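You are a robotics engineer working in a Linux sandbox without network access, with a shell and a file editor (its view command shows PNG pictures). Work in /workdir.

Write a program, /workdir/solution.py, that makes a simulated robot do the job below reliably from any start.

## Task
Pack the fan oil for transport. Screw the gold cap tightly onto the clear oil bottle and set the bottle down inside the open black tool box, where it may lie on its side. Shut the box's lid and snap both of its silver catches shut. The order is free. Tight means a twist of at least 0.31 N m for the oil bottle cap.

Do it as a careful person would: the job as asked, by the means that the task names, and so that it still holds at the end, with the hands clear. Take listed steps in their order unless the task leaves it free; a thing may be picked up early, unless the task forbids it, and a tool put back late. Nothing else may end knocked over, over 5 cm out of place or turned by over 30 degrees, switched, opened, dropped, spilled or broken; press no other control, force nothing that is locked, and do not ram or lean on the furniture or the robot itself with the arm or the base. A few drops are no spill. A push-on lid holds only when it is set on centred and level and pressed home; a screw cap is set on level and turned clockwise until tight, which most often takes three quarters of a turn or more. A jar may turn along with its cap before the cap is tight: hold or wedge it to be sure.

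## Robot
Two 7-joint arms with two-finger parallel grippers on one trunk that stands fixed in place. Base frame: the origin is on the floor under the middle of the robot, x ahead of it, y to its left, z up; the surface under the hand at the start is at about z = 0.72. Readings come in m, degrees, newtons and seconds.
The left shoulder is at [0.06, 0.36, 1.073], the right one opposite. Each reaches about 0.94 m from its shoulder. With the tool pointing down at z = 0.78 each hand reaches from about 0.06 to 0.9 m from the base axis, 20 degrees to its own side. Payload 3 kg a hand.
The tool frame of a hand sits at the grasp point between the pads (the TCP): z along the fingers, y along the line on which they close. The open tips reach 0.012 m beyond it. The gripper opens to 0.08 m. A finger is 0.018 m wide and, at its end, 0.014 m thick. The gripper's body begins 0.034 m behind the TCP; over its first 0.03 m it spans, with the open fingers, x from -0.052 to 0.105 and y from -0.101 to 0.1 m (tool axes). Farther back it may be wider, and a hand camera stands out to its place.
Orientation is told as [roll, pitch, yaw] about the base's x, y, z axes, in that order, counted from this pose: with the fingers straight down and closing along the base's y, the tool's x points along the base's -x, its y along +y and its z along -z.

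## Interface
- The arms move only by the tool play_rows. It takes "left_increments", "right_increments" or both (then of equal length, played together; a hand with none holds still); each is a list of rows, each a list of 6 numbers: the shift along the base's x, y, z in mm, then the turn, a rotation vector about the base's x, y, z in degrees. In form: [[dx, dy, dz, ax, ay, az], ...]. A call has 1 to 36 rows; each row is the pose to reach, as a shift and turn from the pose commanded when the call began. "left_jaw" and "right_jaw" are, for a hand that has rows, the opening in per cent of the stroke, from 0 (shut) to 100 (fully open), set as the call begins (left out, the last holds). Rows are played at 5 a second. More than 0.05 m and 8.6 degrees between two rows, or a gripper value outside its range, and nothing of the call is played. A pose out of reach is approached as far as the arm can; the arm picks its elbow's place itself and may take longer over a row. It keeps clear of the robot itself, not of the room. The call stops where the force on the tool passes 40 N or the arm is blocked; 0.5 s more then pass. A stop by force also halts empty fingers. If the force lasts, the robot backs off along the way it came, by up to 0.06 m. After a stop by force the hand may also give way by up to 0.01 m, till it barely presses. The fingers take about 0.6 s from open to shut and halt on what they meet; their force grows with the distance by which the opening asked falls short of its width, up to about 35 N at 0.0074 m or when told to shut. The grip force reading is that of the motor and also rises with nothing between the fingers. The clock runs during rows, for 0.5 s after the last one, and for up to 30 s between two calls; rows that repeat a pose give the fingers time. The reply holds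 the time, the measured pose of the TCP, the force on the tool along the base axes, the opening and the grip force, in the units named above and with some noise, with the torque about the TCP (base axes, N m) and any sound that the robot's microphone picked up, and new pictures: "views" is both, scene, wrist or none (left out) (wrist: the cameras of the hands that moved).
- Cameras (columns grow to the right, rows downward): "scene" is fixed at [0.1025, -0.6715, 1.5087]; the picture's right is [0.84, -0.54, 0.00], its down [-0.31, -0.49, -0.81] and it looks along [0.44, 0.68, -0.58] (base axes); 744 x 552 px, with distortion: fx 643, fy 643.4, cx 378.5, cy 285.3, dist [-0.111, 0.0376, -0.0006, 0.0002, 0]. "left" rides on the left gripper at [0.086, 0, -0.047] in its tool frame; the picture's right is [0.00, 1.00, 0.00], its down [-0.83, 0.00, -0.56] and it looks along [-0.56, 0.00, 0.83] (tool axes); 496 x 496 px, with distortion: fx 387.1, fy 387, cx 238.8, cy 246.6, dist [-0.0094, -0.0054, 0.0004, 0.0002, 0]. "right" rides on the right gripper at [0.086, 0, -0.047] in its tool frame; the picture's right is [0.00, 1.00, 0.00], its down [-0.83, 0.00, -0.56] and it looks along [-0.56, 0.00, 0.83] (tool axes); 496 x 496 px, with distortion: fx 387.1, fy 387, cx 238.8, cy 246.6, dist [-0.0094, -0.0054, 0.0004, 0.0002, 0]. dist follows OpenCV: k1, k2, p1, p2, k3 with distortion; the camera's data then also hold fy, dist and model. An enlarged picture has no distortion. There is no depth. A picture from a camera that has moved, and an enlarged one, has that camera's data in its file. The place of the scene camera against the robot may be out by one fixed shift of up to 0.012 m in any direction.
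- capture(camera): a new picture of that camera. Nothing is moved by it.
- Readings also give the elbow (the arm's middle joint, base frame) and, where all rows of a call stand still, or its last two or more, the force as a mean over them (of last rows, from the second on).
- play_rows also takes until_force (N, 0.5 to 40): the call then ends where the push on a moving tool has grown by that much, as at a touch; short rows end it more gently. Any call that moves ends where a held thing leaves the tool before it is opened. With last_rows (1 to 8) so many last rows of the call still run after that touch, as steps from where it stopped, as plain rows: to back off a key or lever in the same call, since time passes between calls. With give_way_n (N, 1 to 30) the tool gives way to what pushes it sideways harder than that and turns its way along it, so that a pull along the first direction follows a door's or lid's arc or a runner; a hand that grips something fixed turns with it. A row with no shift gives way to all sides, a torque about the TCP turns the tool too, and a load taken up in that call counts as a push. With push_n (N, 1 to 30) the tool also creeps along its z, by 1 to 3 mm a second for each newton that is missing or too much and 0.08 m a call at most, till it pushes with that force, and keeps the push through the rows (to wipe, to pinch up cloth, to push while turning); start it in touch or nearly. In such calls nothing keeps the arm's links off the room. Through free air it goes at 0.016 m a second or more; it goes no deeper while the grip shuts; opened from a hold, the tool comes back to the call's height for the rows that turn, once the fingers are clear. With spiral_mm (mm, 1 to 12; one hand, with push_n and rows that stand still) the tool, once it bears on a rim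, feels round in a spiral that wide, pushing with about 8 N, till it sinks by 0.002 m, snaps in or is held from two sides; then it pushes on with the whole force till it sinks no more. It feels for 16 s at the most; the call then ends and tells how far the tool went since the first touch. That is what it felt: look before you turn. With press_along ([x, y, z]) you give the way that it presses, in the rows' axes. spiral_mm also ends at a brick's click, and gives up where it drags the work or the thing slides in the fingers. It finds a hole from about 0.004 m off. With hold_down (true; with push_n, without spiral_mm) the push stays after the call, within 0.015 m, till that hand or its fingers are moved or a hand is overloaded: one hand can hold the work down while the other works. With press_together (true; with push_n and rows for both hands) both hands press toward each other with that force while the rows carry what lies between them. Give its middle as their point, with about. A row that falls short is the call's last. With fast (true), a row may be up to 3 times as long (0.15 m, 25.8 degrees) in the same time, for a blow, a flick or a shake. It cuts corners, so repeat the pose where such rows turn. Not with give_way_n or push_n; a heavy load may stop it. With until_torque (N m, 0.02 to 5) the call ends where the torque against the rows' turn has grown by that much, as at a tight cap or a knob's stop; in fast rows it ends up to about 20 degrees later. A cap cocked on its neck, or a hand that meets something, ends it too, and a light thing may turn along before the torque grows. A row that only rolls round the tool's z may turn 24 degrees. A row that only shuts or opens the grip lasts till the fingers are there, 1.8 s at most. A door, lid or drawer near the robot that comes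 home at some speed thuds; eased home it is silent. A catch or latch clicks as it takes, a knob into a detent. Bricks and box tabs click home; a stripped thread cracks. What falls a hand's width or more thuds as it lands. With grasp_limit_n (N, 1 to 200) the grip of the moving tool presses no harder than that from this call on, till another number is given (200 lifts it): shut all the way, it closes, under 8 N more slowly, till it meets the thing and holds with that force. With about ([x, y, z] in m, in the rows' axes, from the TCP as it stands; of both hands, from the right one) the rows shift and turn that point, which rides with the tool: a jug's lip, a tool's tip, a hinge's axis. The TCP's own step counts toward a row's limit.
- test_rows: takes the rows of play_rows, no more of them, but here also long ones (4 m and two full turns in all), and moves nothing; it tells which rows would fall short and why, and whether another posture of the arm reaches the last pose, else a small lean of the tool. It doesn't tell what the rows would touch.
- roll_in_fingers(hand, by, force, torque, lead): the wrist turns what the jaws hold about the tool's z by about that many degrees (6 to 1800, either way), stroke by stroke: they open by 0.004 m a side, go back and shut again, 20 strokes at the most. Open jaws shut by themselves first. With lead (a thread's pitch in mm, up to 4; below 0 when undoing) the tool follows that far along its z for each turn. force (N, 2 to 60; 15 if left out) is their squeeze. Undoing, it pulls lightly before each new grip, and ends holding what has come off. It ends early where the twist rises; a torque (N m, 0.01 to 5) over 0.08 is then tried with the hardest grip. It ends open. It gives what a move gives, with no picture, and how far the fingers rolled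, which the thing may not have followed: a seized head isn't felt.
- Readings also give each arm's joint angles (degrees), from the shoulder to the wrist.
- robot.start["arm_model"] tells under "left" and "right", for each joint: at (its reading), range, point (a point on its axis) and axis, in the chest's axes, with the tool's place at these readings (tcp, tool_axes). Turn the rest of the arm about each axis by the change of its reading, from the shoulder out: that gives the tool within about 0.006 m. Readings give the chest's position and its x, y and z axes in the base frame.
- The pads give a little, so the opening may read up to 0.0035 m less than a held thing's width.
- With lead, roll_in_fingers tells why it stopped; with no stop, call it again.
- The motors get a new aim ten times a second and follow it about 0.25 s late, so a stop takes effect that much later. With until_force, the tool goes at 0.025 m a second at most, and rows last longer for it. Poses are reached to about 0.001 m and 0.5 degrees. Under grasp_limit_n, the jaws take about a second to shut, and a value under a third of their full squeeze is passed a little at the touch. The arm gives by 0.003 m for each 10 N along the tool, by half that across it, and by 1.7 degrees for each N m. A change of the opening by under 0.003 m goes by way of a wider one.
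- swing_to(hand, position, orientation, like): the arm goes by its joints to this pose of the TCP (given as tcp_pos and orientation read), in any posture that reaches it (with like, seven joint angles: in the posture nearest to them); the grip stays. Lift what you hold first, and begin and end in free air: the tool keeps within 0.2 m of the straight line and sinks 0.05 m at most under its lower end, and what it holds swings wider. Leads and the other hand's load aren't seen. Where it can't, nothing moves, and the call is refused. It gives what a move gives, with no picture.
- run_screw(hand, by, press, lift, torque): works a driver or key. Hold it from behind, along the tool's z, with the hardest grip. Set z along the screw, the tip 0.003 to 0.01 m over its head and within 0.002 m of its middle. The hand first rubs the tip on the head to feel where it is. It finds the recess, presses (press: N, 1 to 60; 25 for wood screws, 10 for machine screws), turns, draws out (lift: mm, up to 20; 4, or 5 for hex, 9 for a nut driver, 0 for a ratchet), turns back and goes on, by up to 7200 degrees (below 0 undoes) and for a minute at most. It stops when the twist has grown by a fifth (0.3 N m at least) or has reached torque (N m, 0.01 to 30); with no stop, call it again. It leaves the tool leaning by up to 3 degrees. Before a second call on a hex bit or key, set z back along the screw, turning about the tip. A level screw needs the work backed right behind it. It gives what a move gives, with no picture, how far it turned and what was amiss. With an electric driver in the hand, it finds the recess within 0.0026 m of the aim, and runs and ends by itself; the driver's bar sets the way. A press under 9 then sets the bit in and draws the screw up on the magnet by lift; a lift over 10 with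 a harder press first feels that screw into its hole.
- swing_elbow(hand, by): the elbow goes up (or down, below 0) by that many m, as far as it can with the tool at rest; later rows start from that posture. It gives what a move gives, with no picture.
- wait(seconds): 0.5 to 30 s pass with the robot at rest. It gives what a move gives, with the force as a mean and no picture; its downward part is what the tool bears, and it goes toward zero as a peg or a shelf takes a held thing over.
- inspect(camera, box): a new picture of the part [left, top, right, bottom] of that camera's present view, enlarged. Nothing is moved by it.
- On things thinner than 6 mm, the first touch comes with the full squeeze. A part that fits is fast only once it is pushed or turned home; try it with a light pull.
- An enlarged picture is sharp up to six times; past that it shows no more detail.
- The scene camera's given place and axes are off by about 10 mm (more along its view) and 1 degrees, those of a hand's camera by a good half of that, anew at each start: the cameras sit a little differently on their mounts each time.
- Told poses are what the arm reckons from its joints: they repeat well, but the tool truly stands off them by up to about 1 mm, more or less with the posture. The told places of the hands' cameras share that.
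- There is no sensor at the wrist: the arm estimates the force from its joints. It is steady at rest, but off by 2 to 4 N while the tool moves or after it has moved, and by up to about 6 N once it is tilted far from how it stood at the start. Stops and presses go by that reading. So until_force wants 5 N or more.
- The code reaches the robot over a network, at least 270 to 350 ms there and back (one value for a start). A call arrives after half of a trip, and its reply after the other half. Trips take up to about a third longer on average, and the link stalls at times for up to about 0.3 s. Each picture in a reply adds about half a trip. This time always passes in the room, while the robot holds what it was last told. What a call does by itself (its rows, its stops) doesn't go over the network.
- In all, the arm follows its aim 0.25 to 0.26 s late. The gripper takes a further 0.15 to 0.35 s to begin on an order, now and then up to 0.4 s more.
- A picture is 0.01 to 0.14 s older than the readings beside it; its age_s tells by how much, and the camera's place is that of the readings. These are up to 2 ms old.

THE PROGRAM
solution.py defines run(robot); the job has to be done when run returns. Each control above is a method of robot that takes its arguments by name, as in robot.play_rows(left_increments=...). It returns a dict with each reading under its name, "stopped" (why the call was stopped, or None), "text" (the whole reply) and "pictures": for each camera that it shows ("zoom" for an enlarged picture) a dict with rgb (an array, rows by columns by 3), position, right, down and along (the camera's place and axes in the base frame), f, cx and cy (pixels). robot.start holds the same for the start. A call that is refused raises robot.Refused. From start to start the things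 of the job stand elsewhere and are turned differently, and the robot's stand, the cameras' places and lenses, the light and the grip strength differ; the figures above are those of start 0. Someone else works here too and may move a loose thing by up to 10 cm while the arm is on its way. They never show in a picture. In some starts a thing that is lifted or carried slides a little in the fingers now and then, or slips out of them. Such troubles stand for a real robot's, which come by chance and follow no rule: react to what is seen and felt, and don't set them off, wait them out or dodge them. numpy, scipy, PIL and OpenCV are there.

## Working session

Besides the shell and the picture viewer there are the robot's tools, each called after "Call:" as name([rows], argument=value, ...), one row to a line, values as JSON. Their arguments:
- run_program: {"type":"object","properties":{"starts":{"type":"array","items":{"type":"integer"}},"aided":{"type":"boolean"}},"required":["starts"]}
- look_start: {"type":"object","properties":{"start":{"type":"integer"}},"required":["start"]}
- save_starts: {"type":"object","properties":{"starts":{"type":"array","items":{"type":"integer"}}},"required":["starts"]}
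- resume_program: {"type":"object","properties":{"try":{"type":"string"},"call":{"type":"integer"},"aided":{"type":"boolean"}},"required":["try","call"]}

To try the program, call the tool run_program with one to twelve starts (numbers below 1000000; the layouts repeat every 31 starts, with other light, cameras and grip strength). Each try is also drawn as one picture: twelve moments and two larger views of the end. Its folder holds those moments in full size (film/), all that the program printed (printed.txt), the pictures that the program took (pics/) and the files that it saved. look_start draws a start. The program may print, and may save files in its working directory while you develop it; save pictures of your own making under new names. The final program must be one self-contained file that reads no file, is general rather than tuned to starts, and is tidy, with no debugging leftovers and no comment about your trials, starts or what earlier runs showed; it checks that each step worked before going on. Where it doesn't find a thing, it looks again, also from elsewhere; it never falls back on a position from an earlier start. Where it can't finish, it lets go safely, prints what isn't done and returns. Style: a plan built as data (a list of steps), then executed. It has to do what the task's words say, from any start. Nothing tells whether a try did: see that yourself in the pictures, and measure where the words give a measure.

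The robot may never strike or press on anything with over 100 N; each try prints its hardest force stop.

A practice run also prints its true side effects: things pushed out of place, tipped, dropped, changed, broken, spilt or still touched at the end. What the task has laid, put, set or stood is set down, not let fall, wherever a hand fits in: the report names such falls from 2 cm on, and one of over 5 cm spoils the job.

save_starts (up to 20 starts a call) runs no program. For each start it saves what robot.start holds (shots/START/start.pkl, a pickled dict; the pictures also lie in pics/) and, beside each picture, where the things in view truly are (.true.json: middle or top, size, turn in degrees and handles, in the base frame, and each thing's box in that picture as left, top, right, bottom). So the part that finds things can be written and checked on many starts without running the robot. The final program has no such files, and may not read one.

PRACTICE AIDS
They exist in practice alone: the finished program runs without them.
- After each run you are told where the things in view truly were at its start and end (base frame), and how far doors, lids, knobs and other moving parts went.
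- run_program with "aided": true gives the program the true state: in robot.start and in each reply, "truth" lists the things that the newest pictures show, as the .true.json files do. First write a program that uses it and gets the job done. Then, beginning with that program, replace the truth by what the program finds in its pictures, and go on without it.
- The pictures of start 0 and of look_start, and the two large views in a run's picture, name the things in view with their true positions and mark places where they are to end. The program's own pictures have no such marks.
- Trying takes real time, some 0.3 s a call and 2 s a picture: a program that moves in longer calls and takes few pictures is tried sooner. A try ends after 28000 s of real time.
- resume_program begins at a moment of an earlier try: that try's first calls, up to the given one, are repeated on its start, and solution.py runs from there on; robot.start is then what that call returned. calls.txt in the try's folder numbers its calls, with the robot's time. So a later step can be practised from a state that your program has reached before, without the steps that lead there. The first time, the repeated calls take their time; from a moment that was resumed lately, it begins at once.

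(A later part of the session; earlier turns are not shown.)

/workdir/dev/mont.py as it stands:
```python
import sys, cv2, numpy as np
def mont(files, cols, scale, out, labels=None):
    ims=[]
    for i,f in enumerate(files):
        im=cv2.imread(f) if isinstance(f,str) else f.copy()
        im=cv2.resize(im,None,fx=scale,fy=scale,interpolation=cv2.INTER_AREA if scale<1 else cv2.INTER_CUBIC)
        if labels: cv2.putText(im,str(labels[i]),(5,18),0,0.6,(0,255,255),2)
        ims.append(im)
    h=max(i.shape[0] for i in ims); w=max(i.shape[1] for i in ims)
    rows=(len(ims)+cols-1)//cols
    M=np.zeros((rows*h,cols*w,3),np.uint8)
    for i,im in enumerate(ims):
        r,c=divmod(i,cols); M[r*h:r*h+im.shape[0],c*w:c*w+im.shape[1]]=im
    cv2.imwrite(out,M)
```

View /workdir/dev/m1.png

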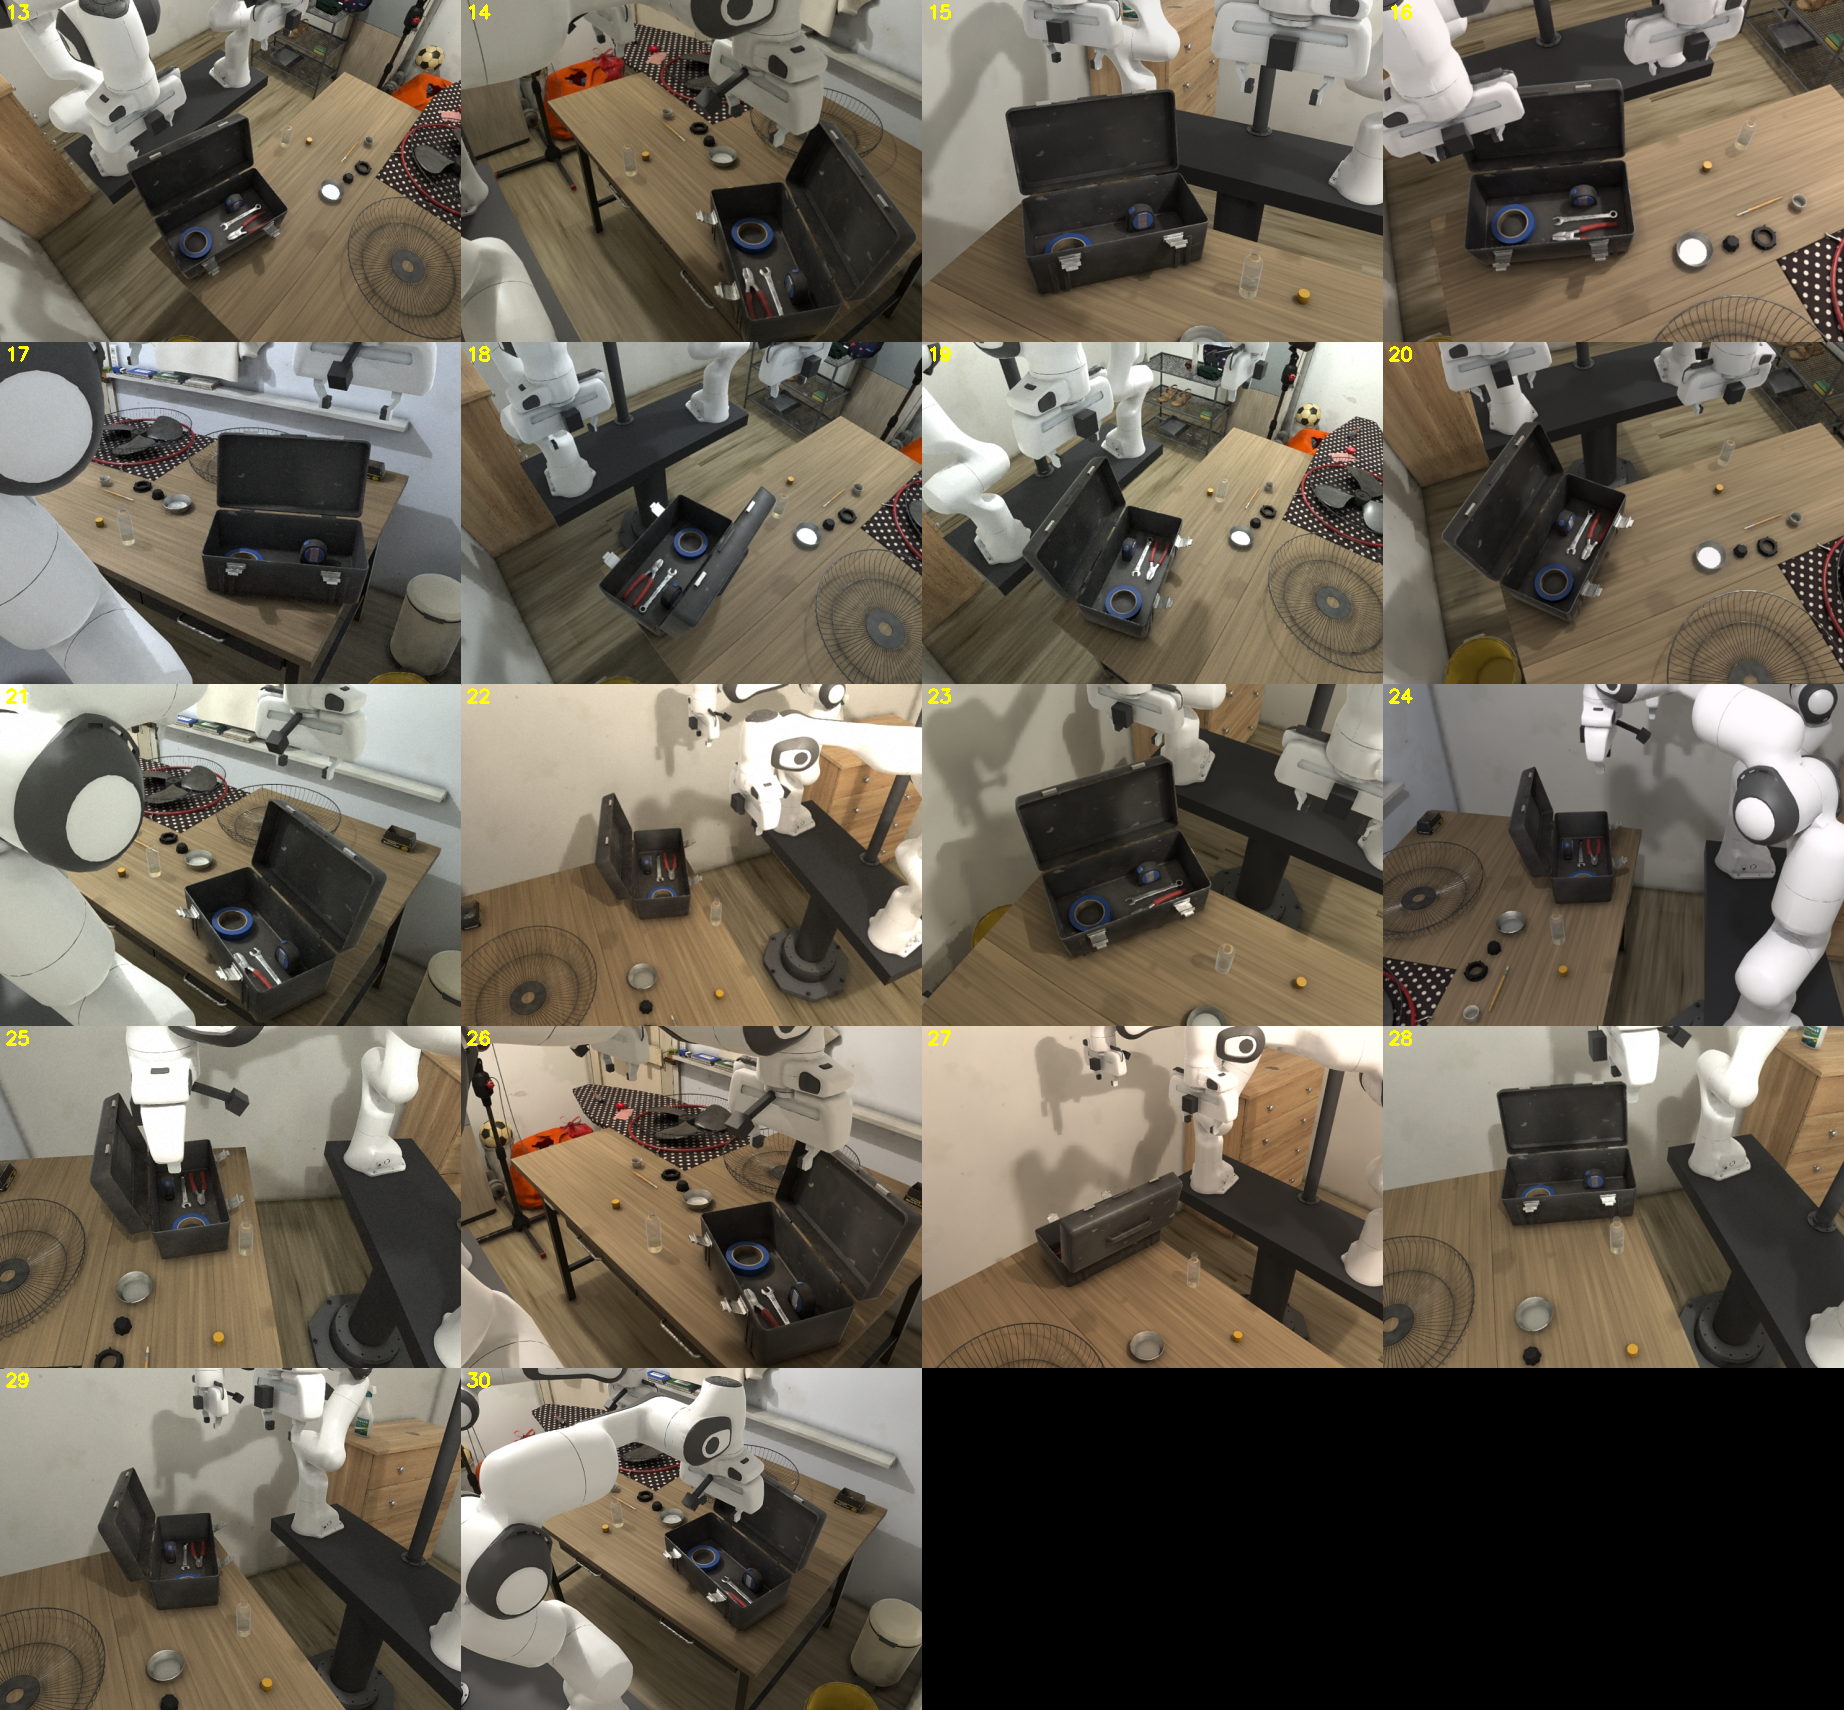

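```bash
cd /workdir; cat > dev/xlib.py <<'E'
import numpy as np, cv2, pickle, json, time
from scipy.spatial.transform import Rotation as Rot
R0=np.diag([-1.,1,-1])
def rot(axis,deg):
    a=np.array(axis,float); return Rot.from_rotvec(a/np.linalg.norm(a)*np.radians(deg)).as_matrix()
def rpy2R(o): return Rot.from_euler('xyz',o,degrees=True).as_matrix()@R0
def R2rpy(R): return Rot.from_matrix(R@R0.T).as_euler('xyz',degrees=True).tolist()
def down(yaw,pitch=0): return rot([0,0,1],yaw)@rot([0,1,0],pitch)@R0
class X:
    def __init__(s,robot):
        s.r=robot; s.s=robot.start; s.n=0; s.shots=[]
    def pose(s,h): return np.array(s.s[h+'_tcp_pos']),rpy2R(s.s[h+'_orientation'])
    def call(s,name,**k):
        r=getattr(s.r,name)(**k)
        if 'left_tcp_pos' in r: s.s=r
        return r
    def rows(s,h,p,R,step=0.04,ang=8):
        p0,Ra=s.pose(h)
        if R is None: R=Ra
        d=np.array(p)-p0; rv=Rot.from_matrix(R@Ra.T).as_rotvec(degrees=True)
        n=int(min(36,max(1,np.ceil(np.linalg.norm(d)/step),np.ceil(np.linalg.norm(rv)/ang))))
        return [[*(d*1000*i/n).tolist(),*(rv*i/n).tolist()] for i in range(1,n+1)]
    def move(s,h,p,R=None,step=0.04,ang=8,jaw=None,v=True,**k):
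        k[h+'_increments']=s.rows(h,p,R,step,ang)
        if jaw is not None: k[h+'_jaw']=jaw
        r=s.call('play_rows',**k)
        if v: s.show(h,r,'move '+str(np.round(p,4)))
        return r
    def rel(s,h,rows,jaw=None,**k):
        k[h+'_increments']=[list(map(float,x)) for x in rows]
        if jaw is not None: k[h+'_jaw']=jaw
        r=s.call('play_rows',**k); s.show(h,r,'rel'); return r
    def jaw(s,h,j,**k): return s.rel(h,[[0]*6]*2,jaw=j,**k)
    def show(s,h,r,tag=''):
        extra=[l for l in r['text'].split('\n') if not l.startswith(('left_','right_','chest','time'))]
        print(f"{tag} {h} t={r['time']} p={r[h+'_tcp_pos']} o={r[h+'_orientation']} F={r[h+'_ft_force']} T={r[h+'_ft_torque']} w={r[h+'_width']} g={r[h+'_grasp_force']} q={r[h+'_joint angles']} stop={r['stopped']} {extra}")
    def snap(s,cam,box=None):
        r=s.call('capture',camera=cam) if box is None else s.call('inspect',camera=cam,box=box)
        s.shots.append((cam,r,{k:v for k,v in s.s.items() if k!='pictures'}))
        return r
    def save(s): pickle.dump(s.shots,open('shots.pkl','wb'))
    def truth(s,r=None):
        T={}
        t=(r or s.s).get('truth')
        if isinstance(t,dict): t=t.get('things',t)
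        for x in t or []: T.setdefault(x['name'],{}).update(x)
        return T
E
cat > dev/e1.py <<'E'
def run(robot):
    x=X(robot)
    print(robot.start['truth'])
    print([a for a in dir(robot) if not a.startswith('_')])
    x.move('left',[0.55,0.26,0.90],down(0))
    r=x.snap('left'); print(r.keys()); print(r['text']); print(r.get('truth'))
    x.move('left',[0.50,0.30,0.92],down(0))
    x.move('left',[0.566,0.371,0.90],down(0))
    r=x.snap('left'); print(r.get('truth'))
    x.move('left',[0.45,0.371,0.90],down(0,-30))
    x.move('left',[0.48,0.35,0.80],down(0,-40))
    r=x.snap('left'); print(r.get('truth'))
    x.move('right',[0.48,-0.29,0.90],down(8))
    r=x.snap('right'); print(r.get('truth'))
    x.move('right',[0.47,-0.29,0.89],down(-82,-20))
    r=x.snap('right'); print(r.get('truth'))
    x.move('right',[0.46,-0.29,1.0],down(-82,0))
    x.move('right',[0.45,-0.2,1.0],down(0))
    x.snap('scene',[440,420,540,500])
    x.snap('scene',[280,200,380,310])
    x.save()
E
cat dev/xlib.py dev/e1.py > solution.py
```

```text
(no output)
```

Call:
run_program(starts=[0], aided=true)

```text
start 0: the program ran to its end; ended at 23 s after 16 calls; force stops 0; side effects: none; picture: runs/003_start0/film.png
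truly, at the start (base frame, m): oil bottle middle [0.566, 0.371, 0.786], turned -131.0 degrees; tool box top [0.593, -0.162, 0.724], turned -82.0 degrees; tool box lid middle [0.766, -0.136, 0.938], turned to 105.0 degrees (shut 0.0, open 105.0); right tool box catch middle [0.483, -0.292, 0.828], turned to 60.1 degrees (shut 0.0, open 100.0); left tool box catch middle [0.45, -0.07, 0.828], turned to 60.1 degrees (shut 0.0, open 100.0)
truly, at the end (base frame, m): oil bottle middle [0.566, 0.371, 0.786], turned -131.0 degrees; tool box top [0.593, -0.162, 0.724], turned -82.0 degrees; tool box lid middle [0.766, -0.136, 0.938], turned to 105.0 degrees (shut 0.0, open 105.0); right tool box catch middle [0.483, -0.292, 0.828], turned to 60.1 degrees (shut 0.0, open 100.0); left tool box catch middle [0.45, -0.07, 0.828], turned to 60.1 degrees (shut 0.0, open 100.0); oil bottle cap middle [0.57, 0.27, 0.732], turned -90.0 degrees; tool box middle [0.592, -0.162, 0.781], turned -82.0 degrees; pliers middle [0.568, -0.246, 0.732], turned 98.0 degrees; grease brush middle [0.734, 0.35, 0.724], turned -90.0 degrees; left table drawer middle [0.612, 0.257, 0.611], slid to 0.0 (shut 0.0, open 0.3); spanner middle [0.61, -0.24, 0.728], turned 98.0 degrees; tape measure middle [0.66, -0.233, 0.757], turned 98.0 degrees; masking tape middle [0.577, -0.053, 0.736], turned 98.0 degrees; small oil cup middle [0.77, 0.45, 0.734], turned -90.0 degrees; guard nut middle [0.82, 0.31, 0.728], turned -90.0 degrees; spinner nut middle [0.8, 0.22, 0.733], turned -90.0 degrees
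truly, parts that move: tool box lid turns from 0 (shut) to 105 (open) degrees: 105 at the start, 105 to 105 on the way, 105 at the end; right tool box catch turns from 0 (shut) to 100 (open) degrees: 60.1 at the start, 60.1 to 60.1 on the way, 60.1 at the end; left tool box catch turns from 0 (shut) to 100 (open) degrees: 60.1 at the start, 60.1 to 60.1 on the way, 60.1 at the end; left table drawer slides from 0 (shut) to 300 (open) mm: 0 at the start, 0 to 0 on the way, 0 at the end; rim ring clip turns from 0 (shut) to 80 (open) degrees: 80 at the start, 80 to 80 on the way, 80 at the end; right table drawer slides from 0 (shut) to 300 (open) mm: 0 at the start, 0 to 0 on the way, 0 at the end
'now': 60.1, 'shut_open': [0.0, 100.0]}, {'name': 'left tool box catch', 'centre': [0.45, -0.07, 0.828], 'handles': [[0.428, -0.073, 0.836]], 'moves': 'turns', 'axis': [0.15, -0.99, 0.0], 'pivot': [0.47, -0.067, 0.823], 'now': 60.1, 'shut_open': [0.0, 100.0]}, {'name': 'oil bottle cap', 'centre': [0.57, 0.27, 0.732], 'size': [0.025, 0.025, 0.024], 'yaw': -90.0, 'tilt': 0, 'foot_top_z': [0.72, 0.744]}, {'name': 'pliers', 'centre': [0.568, -0.246, 0.732], 'size': [0.173, 0.04, 0.016], 'yaw': 98.0, 'tilt': 1, 'foot_top_z': [0.722, 0.741], 'handles': [[0.566, -0.287, 0.731]]}, {'name': 'tool box', 'centre': [0.592, -0.162, 0.781], 'size': [0.4, 0.21, 0.123], 'yaw': -82.0, 'tilt': 0, 'foot_top_z': [0.72, 0.843]}, {'name': 'spanner', 'centre': [0.61, -0.24, 0.728], 'size': [0.174, 0.03, 0.009], 'yaw': 98.0, 'tilt': 1, 'foot_top_z': [0.722, 0.733], 'handles': [[0.61, -0.24, 0.728]]}, {'name': 'tape measure', 'centre': [0.66, -0.233, 0.757], 'size': [0.072, 0.032, 0.067], 'yaw': 98.0, 'tilt': 1, 'foot_top_z': [0.724, 0.791]}, {'name': 'masking tape', 'centre': [0.577, -0.053, 0.736], 'size':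 [0.112, 0.112, 0.025], 'yaw': 98.0, 'tilt': 0, 'foot_top_z': [0.724, 0.749]}, {'name': 'grease brush', 'centre': [0.734, 0.35, 0.724], 'size': [0.15, 0.008, 0.008], 'yaw': -90.0, 'tilt': 9, 'foot_top_z': [0.719, 0.728]}, {'name': 'left table drawer', 'centre': [0.612, 0.257, 0.611], 'handles': [[0.44, 0.258, 0.629]], 'moves': 'slides', 'axis': [-1.0, 0.0, 0.0], 'now': 0.0, 'shut_open': [0.0, 0.3]}, {'name': 'right table drawer', 'centre': [0.612, -0.198, 0.611], 'handles': [[0.44, -0.197, 0.629]], 'moves': 'slides', 'axis': [-1.0, 0.0, 0.0], 'now': 0.0, 'shut_open': [0.0, 0.3]}, {'name': 'small oil cup', 'centre': [0.77, 0.45, 0.734], 'size': [0.04, 0.039, 0.028], 'yaw': -90.0, 'tilt': 0, 'foot_top_z': [0.72, 0.748]}, {'name': 'guard nut', 'centre': [0.82, 0.31, 0.728], 'size': [0.069, 0.061, 0.016], 'yaw': -90.0, 'tilt': 0, 'foot_top_z': [0.72, 0.736]}]
move [ 0.46 -0.29  1.  ] right t=19.0 p=[0.4605, -0.2898, 0.9993] o=[-0.1, 0.0, -81.6] F=[0.7, 0.3, -1.2] T=[0.0, 0.01, -0.06] w=0.0801 g=0.1 q=[-43.8, -30.7, 53.4, 148.7, 30.1, 54.8, 68.5] stop=None ["right joints allow a turn about the tool's z of: [70.0, -300.0]"]
move [ 0.45 -0.2   1.  ] right t=22.0 p=[0.4498, -0.2002, 1.0003] o=[-0.1, 0.0, 0.0] F=[0.6, 0.0, 0.4] T=[0.0, 0.04, 0.15] w=0.0801 g=0.0 q=[-23.6, -22.9, 45.8, 146.9, 20.8, 51.5, 6.5] stop=None ["right joints allow a turn about the tool's z of: [140.0, -230.0]"]
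```

```bash
cd /workdir; ls -R runs/003_start0; cat runs/003_start0/calls.txt; cut -c1-700 runs/003_start0/printed.txt; cd dev; python3 -c "
from mont import *
import glob
f=sorted(glob.glob('../runs/003_start0/pics/*.png'))[3:]
print(f)
mont(f,3,1,'m1.png')
"
```

```text
runs/003_start0:
calls.txt
film
film.png
pics
printed.txt
shots.pkl
solution.py

runs/003_start0/film:
00_0s.png
01_0s.png
02_6s.png
03_6s.png
04_12s.png
05_12s.png
06_17s.png
07_17s.png
08_22s.png
09_22s.png
10_23s.png
11_23s.png

runs/003_start0/pics:
000_left.json
000_left.png
000_right.json
000_right.png
000_scene.json
000_scene.png
002_left.json
002_left.png
006_left.json
006_left.png
009_left.json
009_left.png
012_right.json
012_right.png
015_right.json
015_right.png
018_zoom.json
018_zoom.png
020_zoom.json
020_zoom.png
1 2.5 s play_rows
2 2.8 s capture
3 4.1 s play_rows
4 5.5 s play_rows
5 5.8 s capture
6 7.5 s play_rows
7 8.9 s play_rows
8 9.2 s capture
9 12.2 s play_rows
10 12.5 s capture
11 17.2 s play_rows
12 17.4 s capture
13 19.0 s play_rows
14 22.0 s play_rows
15 22.3 s inspect
16 22.7 s inspect
[{'name': 'oil bottle', 'centre': [0.566, 0.371, 0.786], 'size': [0.039, 0.039, 0.133], 'yaw': -131.0, 'tilt': 0, 'foot_top_z': [0.72, 0.853]}, {'name': 'tool box', 'top': [0.593, -0.162, 0.724], 'size': [0.374, 0.182], 'yaw': -82.0}, {'name': 'tool box lid', 'centre': [0.766, -0.136, 0.938], 'handles': [[0.758, -0.138, 1.049]], 'moves': 'turns', 'axis': [-0.15, 0.99, 0.0], 'pivot': [0.698, -0.147, 0.844], 'now': 105.0, 'shut_open': [0.0, 105.0]}, {'name': 'right tool box catch', 'centre': [0.483, -0.292, 0.828], 'handles': [[0.461, -0.295, 0.836]], 'moves': 'turns', 'axis': [0.15, -0.99, 0.0], 'pivot': [0.503, -0.289, 0.823], 'now': 60.1, 'shut_open': [0.0, 100.0]}, {'name': 'left tool box 
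['Refused', 'start']
move [0.55 0.26 0.9 ] left t=2.5 p=[0.5498, 0.2601, 0.9002] o=[-0.1, 0.1, 0.1] F=[-0.3, 0.1, 0.6] T=[-0.2, 0.01, 0.1] w=0.0801 g=0.1 q=[11.8, 7.9, -0.3, 137.2, 0.2, 35.1, 11.4] stop=None ["left joints allow a turn about the tool's z of: [220.0, -110.0]"]
dict_keys(['stopped', 'text', 'taken', 'truth', 'pictures'])
taken
[{'name': 'oil bottle', 'centre': [0.566, 0.371, 0.786], 'size': [0.039, 0.039, 0.133], 'yaw': -131.0, 'tilt': 0, 'foot_top_z': [0.72, 0.853]}, {'name': 'tool box', 'top': [0.593, -0.162, 0.724], 'size': [0.374, 0.182], 'yaw': -82.0}, {'name': 'tool box lid', 'centre': [0.766, -0.136, 0.938], 'handles': [[0.758, -0.138, 1.049]], 'moves': 'turns', 'axis': [-0.15, 0.99, 0.0], 'pivot': [0.698, -0.147, 0.844], 'now': 105.0, 'shut_open': [0.0, 105.0]}, {'name': 'right tool box catch', 'centre': [0.483, -0.292, 0.828], 'handles': [[0.461, -0.295, 0.836]], 'moves': 'turns', 'axis': [0.15, -0.99, 0.0], 'pivot': [0.503, -0.289, 0.823], 'now': 60.1, 'shut_open': [0.0, 100.0]}, {'name': 'left tool box 
move [0.5  0.3  0.92] left t=4.1 p=[0.5, 0.2996, 0.9195] o=[-0.1, -0.1, 0.1] F=[0.6, -0.1, 0.1] T=[0.01, 0.0, 0.09] w=0.0801 g=0.1 q=[9.7, -2.9, -2.0, 147.7, 0.0, 35.1, 7.8] stop=None ["left joints allow a turn about the tool's z of: [210.0, -110.0]"]
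move [0.566 0.371 0.9  ] left t=5.5 p=[0.5662, 0.3721, 0.8999] o=[0.2, 0.1, -0.1] F=[-0.9, 0.6, 1.2] T=[-0.25, -0.15, 0.1] w=0.0801 g=0.0 q=[4.8, 8.8, -6.0, 135.9, 1.2, 35.5, -2.2] stop=None ["left joints allow a turn about the tool's z of: [210.0, -120.0]"]
[{'name': 'oil bottle', 'centre': [0.566, 0.371, 0.786], 'size': [0.039, 0.039, 0.133], 'yaw': -131.0, 'tilt': 0, 'foot_top_z': [0.72, 0.853]}, {'name': 'tool box', 'top': [0.593, -0.162, 0.724], 'size': [0.374, 0.182], 'yaw': -82.0}, {'name': 'tool box lid', 'centre': [0.766, -0.136, 0.938], 'handles': [[0.758, -0.138, 1.049]], 'moves': 'turns', 'axis': [-0.15, 0.99, 0.0], 'pivot': [0.698, -0.147, 0.844], 'now': 105.0, 'shut_open': [0.0, 105.0]}, {'name': 'right tool box catch', 'centre': [0.483, -0.292, 0.828], 'handles': [[0.461, -0.295, 0.836]], 'moves': 'turns', 'axis': [0.15, -0.99, 0.0], 'pivot': [0.503, -0.289, 0.823], 'now': 60.1, 'shut_open': [0.0, 100.0]}, {'name': 'left tool box 
move [0.45  0.371 0.9  ] left t=7.5 p=[0.4504, 0.37, 0.9009] o=[0.1, -30.2, -0.1] F=[-0.5, 1.3, 1.2] T=[-0.11, 0.11, -0.18] w=0.0801 g=0.0 q=[9.6, -5.4, -11.4, 173.8, 0.5, -18.6, -2.6] stop=None ["left joints allow a turn about the tool's z of: [220.0, -180.0]"]
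move [0.48 0.35 0.8 ] left t=8.9 p=[0.4615, 0.3629, 0.8647] o=[-0.1, -33.4, 0.3] F=[-2.2, -0.4, 1.7] T=[0.02, -0.03, 0.16] w=0.0801 g=0.0 q=[-3.7, 8.7, 3.2, 171.0, 0.2, -33.0, -0.7] stop=None ['left hand out of reach, approached as far as the arm can: row 2 (row 2: joint 6 at its end (1 is at the shoulder); short by 0.034 m and 3.0 degrees)', "left joints allow a turn about the tool's z of: [210.0, -120.0]"]
[{'name': 'oil bottle', 'centre': [0.566, 0.371, 0.786], 'size': [0.039, 0.039, 0.133], 'yaw': -131.0, 'tilt': 0, 'foot_top_z': [0.72, 0.853]}, {'name': 'tool box', 'top': [0.593, -0.162, 0.724], 'size': [0.374, 0.182], 'yaw': -82.0}, {'name': 'tool box lid', 'centre': [0.766, -0.136, 0.938], 'handles': [[0.758, -0.138, 1.049]], 'moves': 'turns', 'axis': [-0.15, 0.99, 0.0], 'pivot': [0.698, -0.147, 0.844], 'now': 105.0, 'shut_open': [0.0, 105.0]}, {'name': 'right tool box catch', 'centre': [0.483, -0.292, 0.828], 'handles': [[0.461, -0.295, 0.836]], 'moves': 'turns', 'axis': [0.15, -0.99, 0.0], 'pivot': [0.503, -0.289, 0.823], 'now': 60.1, 'shut_open': [0.0, 100.0]}, {'name': 'left tool box 
move [ 0.48 -0.29  0.9 ] right t=12.2 p=[0.4801, -0.2896, 0.8998] o=[-0.2, 0.0, 8.1] F=[-0.8, 0.8, -0.6] T=[-0.07, -0.04, 0.0] w=0.0801 g=0.0 q=[5.9, -2.5, 3.6, 151.3, 0.0, 31.2, 1.4] stop=None ["right joints allow a turn about the tool's z of: [110.0, -210.0]"]
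[{'name': 'oil bottle', 'centre': [0.566, 0.371, 0.786], 'size': [0.039, 0.039, 0.133], 'yaw': -131.0, 'tilt': 0, 'foot_top_z': [0.72, 0.853]}, {'name': 'tool box', 'top': [0.593, -0.162, 0.724], 'size': [0.374, 0.182], 'yaw': -82.0}, {'name': 'tool box lid', 'centre': [0.766, -0.136, 0.938], 'handles': [[0.758, -0.138, 1.049]], 'moves': 'turns', 'axis': [-0.15, 0.99, 0.0], 'pivot': [0.698, -0.147, 0.844], 'now': 105.0, 'shut_open': [0.0, 105.0]}, {'name': 'right tool box catch', 'centre': [0.483, -0.292, 0.828], 'handles': [[0.461, -0.295, 0.836]], 'moves': 'turns', 'axis': [0.15, -0.99, 0.0], 'pivot': [0.503, -0.289, 0.823], 'now': 60.1, 'shut_open': [0.0, 100.0]}, {'name': 'left tool box 
move [ 0.47 -0.29  0.89] right t=17.2 p=[0.4698, -0.2903, 0.8903] o=[0.5, -20.1, -82.2] F=[-0.2, -0.2, 0.1] T=[0.11, 0.05, 0.23] w=0.0801 g=0.0 q=[-70.0, -29.9, 91.9, 151.6, 18.9, 33.2, 86.7] stop=None ["right joints allow a turn about the tool's z of: [60.0, -330.0]"]
[{'name': 'oil bottle', 'centre': [0.566, 0.371, 0.786], 'size': [0.039, 0.039, 0.133], 'yaw': -131.0, 'tilt': 0, 'foot_top_z': [0.72, 0.853]}, {'name': 'tool box', 'top': [0.593, -0.162, 0.724], 'size': [0.374, 0.182], 'yaw': -82.0}, {'name': 'tool box lid', 'centre': [0.766, -0.136, 0.938], 'handles': [[0.758, -0.138, 1.049]], 'moves': 'turns', 'axis': [-0.15, 0.99, 0.0], 'pivot': [0.698, -0.147, 0.844], 'now': 105.0, 'shut_open': [0.0, 105.0]}, {'name': 'right tool box catch', 'centre': [0.483, -0.292, 0.828], 'handles': [[0.461, -0.295, 0.836]], 'moves': 'turns', 'axis': [0.15, -0.99, 0.0], 'pivot': [0.503, -0.289, 0.823], 'now': 60.1, 'shut_open': [0.0, 100.0]}, {'name': 'left tool box 
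move [ 0.46 -0.29  1.  ] right t=19.0 p=[0.4605, -0.2898, 0.9993] o=[-0.1, 0.0, -81.6] F=[0.7, 0.3, -1.2] T=[0.0, 0.01, -0.06] w=0.0801 g=0.1 q=[-43.8, -30.7, 53.4, 148.7, 30.1, 54.8, 68.5] stop=None ["right joints allow a turn about the tool's z of: [70.0, -300.0]"]
move [ 0.45 -0.2   1.  ] right t=22.0 p=[0.4498, -0.2002, 1.0003] o=[-0.1, 0.0, 0.0] F=[0.6, 0.0, 0.4] T=[0.0, 0.04, 0.15] w=0.0801 g=0.0 q=[-23.6, -22.9, 45.8, 146.9, 20.8, 51.5, 6.5] stop=None ["right joints allow a turn about the tool's z of: [140.0, -230.0]"]
['../runs/003_start0/pics/002_left.png', '../runs/003_start0/pics/006_left.png', '../runs/003_start0/pics/009_left.png', '../runs/003_start0/pics/012_right.png', '../runs/003_start0/pics/015_right.png', '../runs/003_start0/pics/018_zoom.png', '../runs/003_start0/pics/020_zoom.png']
```

View /workdir/dev/m1.png

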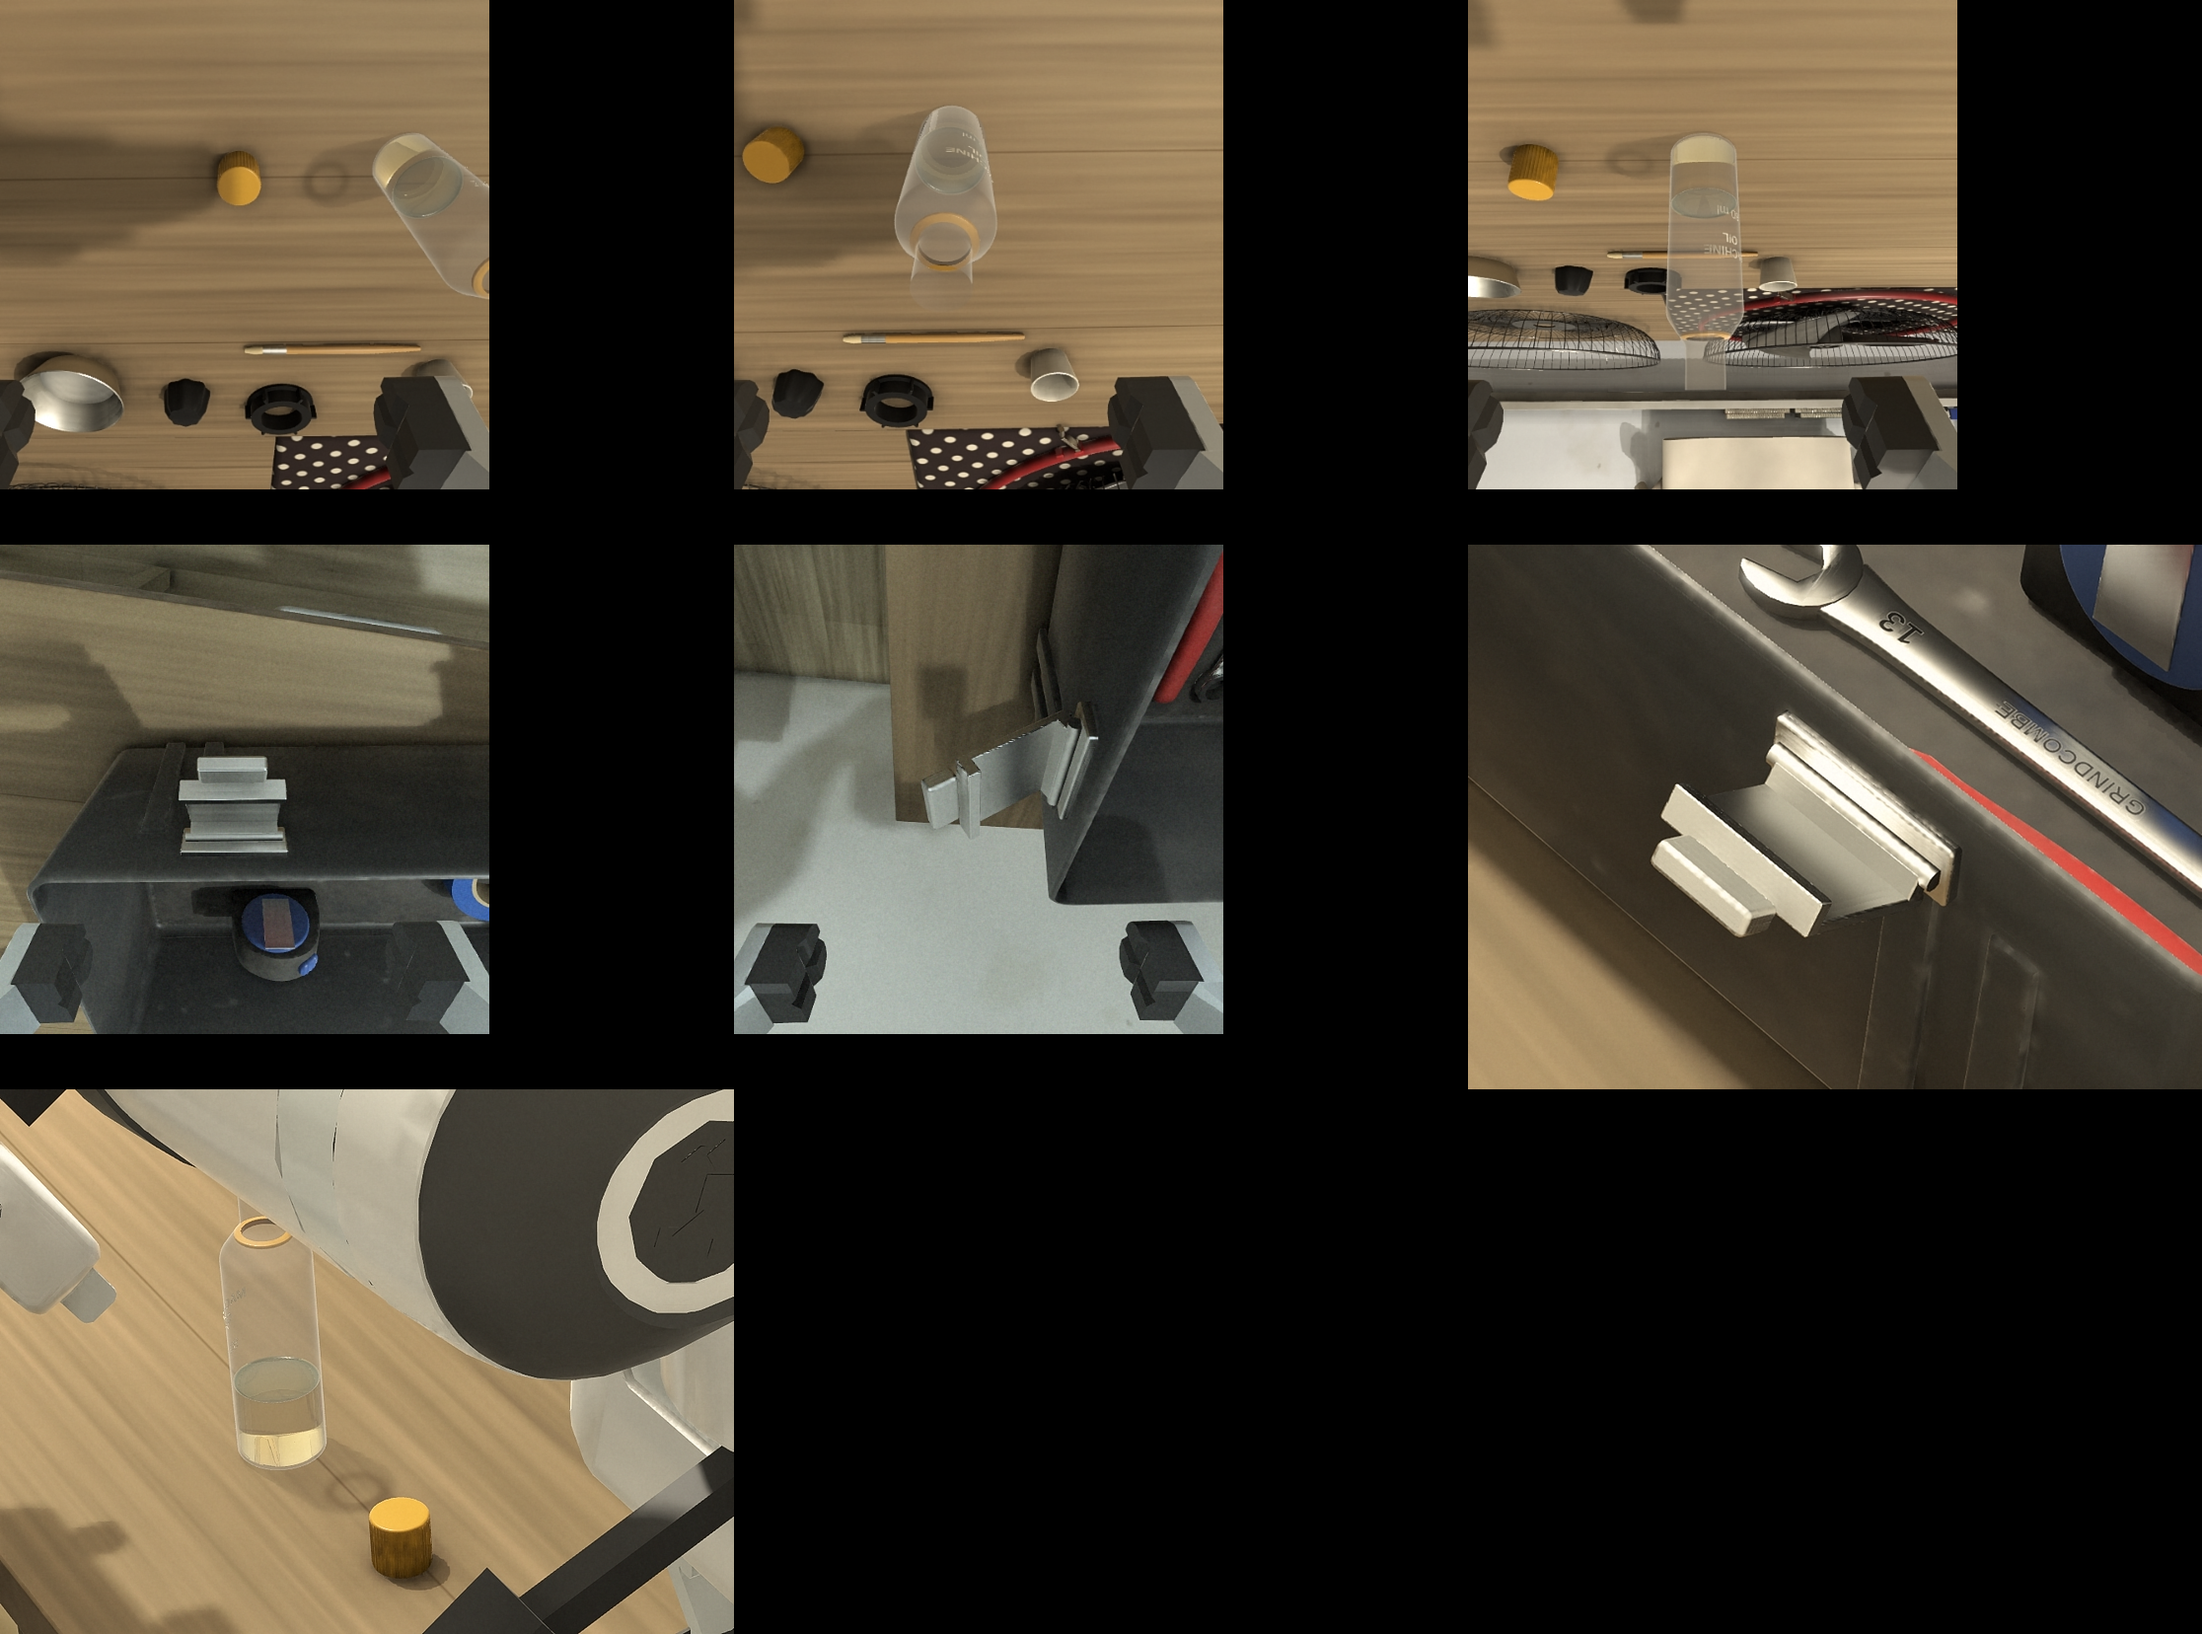

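View /workdir/runs/003_start0/film.png

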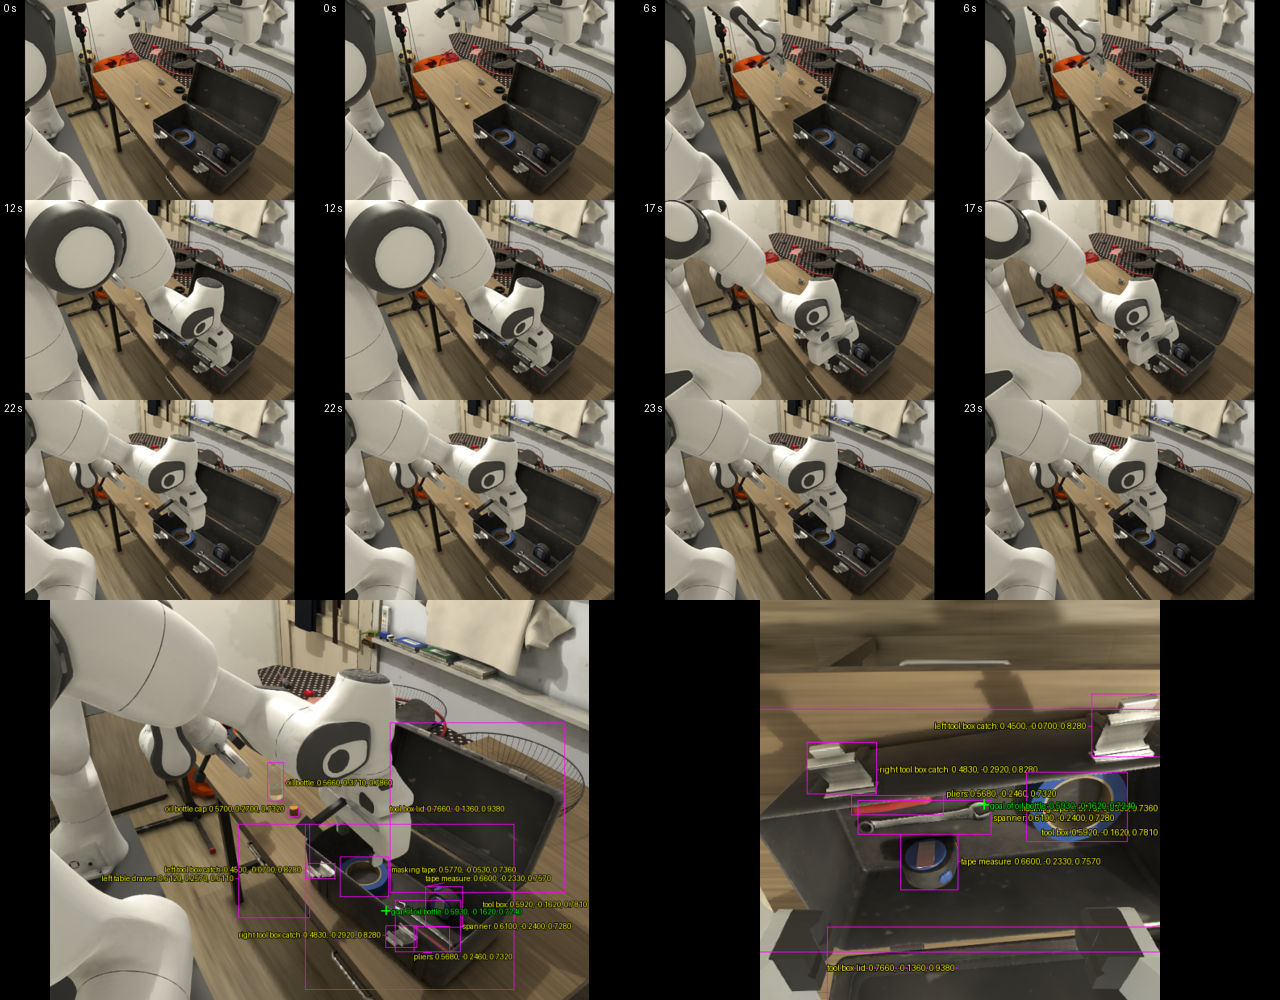

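```bash
cd /workdir; sed -i "s/if not l.startswith(('left_','right_','chest','time'))/if not l.startswith(('left_','right_','chest','time')) and 'joints allow' not in l/; s/ q={r\[h+'_joint angles'\]}//" dev/xlib.py; cat > dev/e2.py <<'E'
def tr(x,cam,names):
    T=x.truth(x.snap(cam))
    for n in names:
        t=T.get(n,{}); print('   ',n,{k:t.get(k) for k in ('centre','yaw','tilt','foot_top_z','now') if k in t})
def run(robot):
    x=X(robot); B=['oil bottle','oil bottle cap']
    x.move('left',[0.57,0.27,0.80],down(80),jaw=70)
    tr(x,'left',B)
    x.move('left',[0.57,0.27,0.737],down(80),step=0.02)
    x.jaw('left',0)
    tr(x,'left',B)
    x.move('left',[0.57,0.27,0.885],down(80),step=0.025)
    x.move('left',[0.566,0.371,0.885],down(80),step=0.025)
    x.move('left',[0.566,0.371,0.875],down(80),step=0.025)
    tr(x,'left',B)
    x.rel('left',[[0,0,-3*i,0,0,0] for i in range(1,11)],until_force=6)
    tr(x,'left',B)
    for k in range(5):
        x.rel('left',[[0,0,0,0,0,-8*i] for i in range(1,7)],push_n=10,until_torque=0.4)
        tr(x,'left',B)
    r=x.call('roll_in_fingers',hand='left',by=500,force=20,lead=3); x.show('left',r,'roll')
    tr(x,'left',B)
    x.snap('scene',[280,200,380,310])
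    x.move('left',[0.566,0.371,0.95],None)
    # lid
    P=np.array([0.698,-0.147,0.844]); a=np.radians(8.4); f=-np.array([np.cos(a),np.sin(a),0]); z=np.array([0,0,1.])
    def lidpt(u,w,d):
        d=np.radians(d); return P+f*(u*np.cos(d)-w*np.sin(d))+z*(u*np.sin(d)+w*np.cos(d))
    L=['tool box lid']
    x.move('right',lidpt(0.2,0.075,105)+z*0.1,down(8),jaw=0)
    x.move('right',lidpt(0.215,0.075,105),down(8),step=0.02)
    tr(x,'right',L)
    for d in (95,85,75,65,55,45):
        x.move('right',lidpt(0.205,0.065,d),down(8),step=0.01)
        tr(x,'scene',L)
    x.save()
E
cat dev/xlib.py dev/e2.py > solution.py
```

```text
(no output)
```

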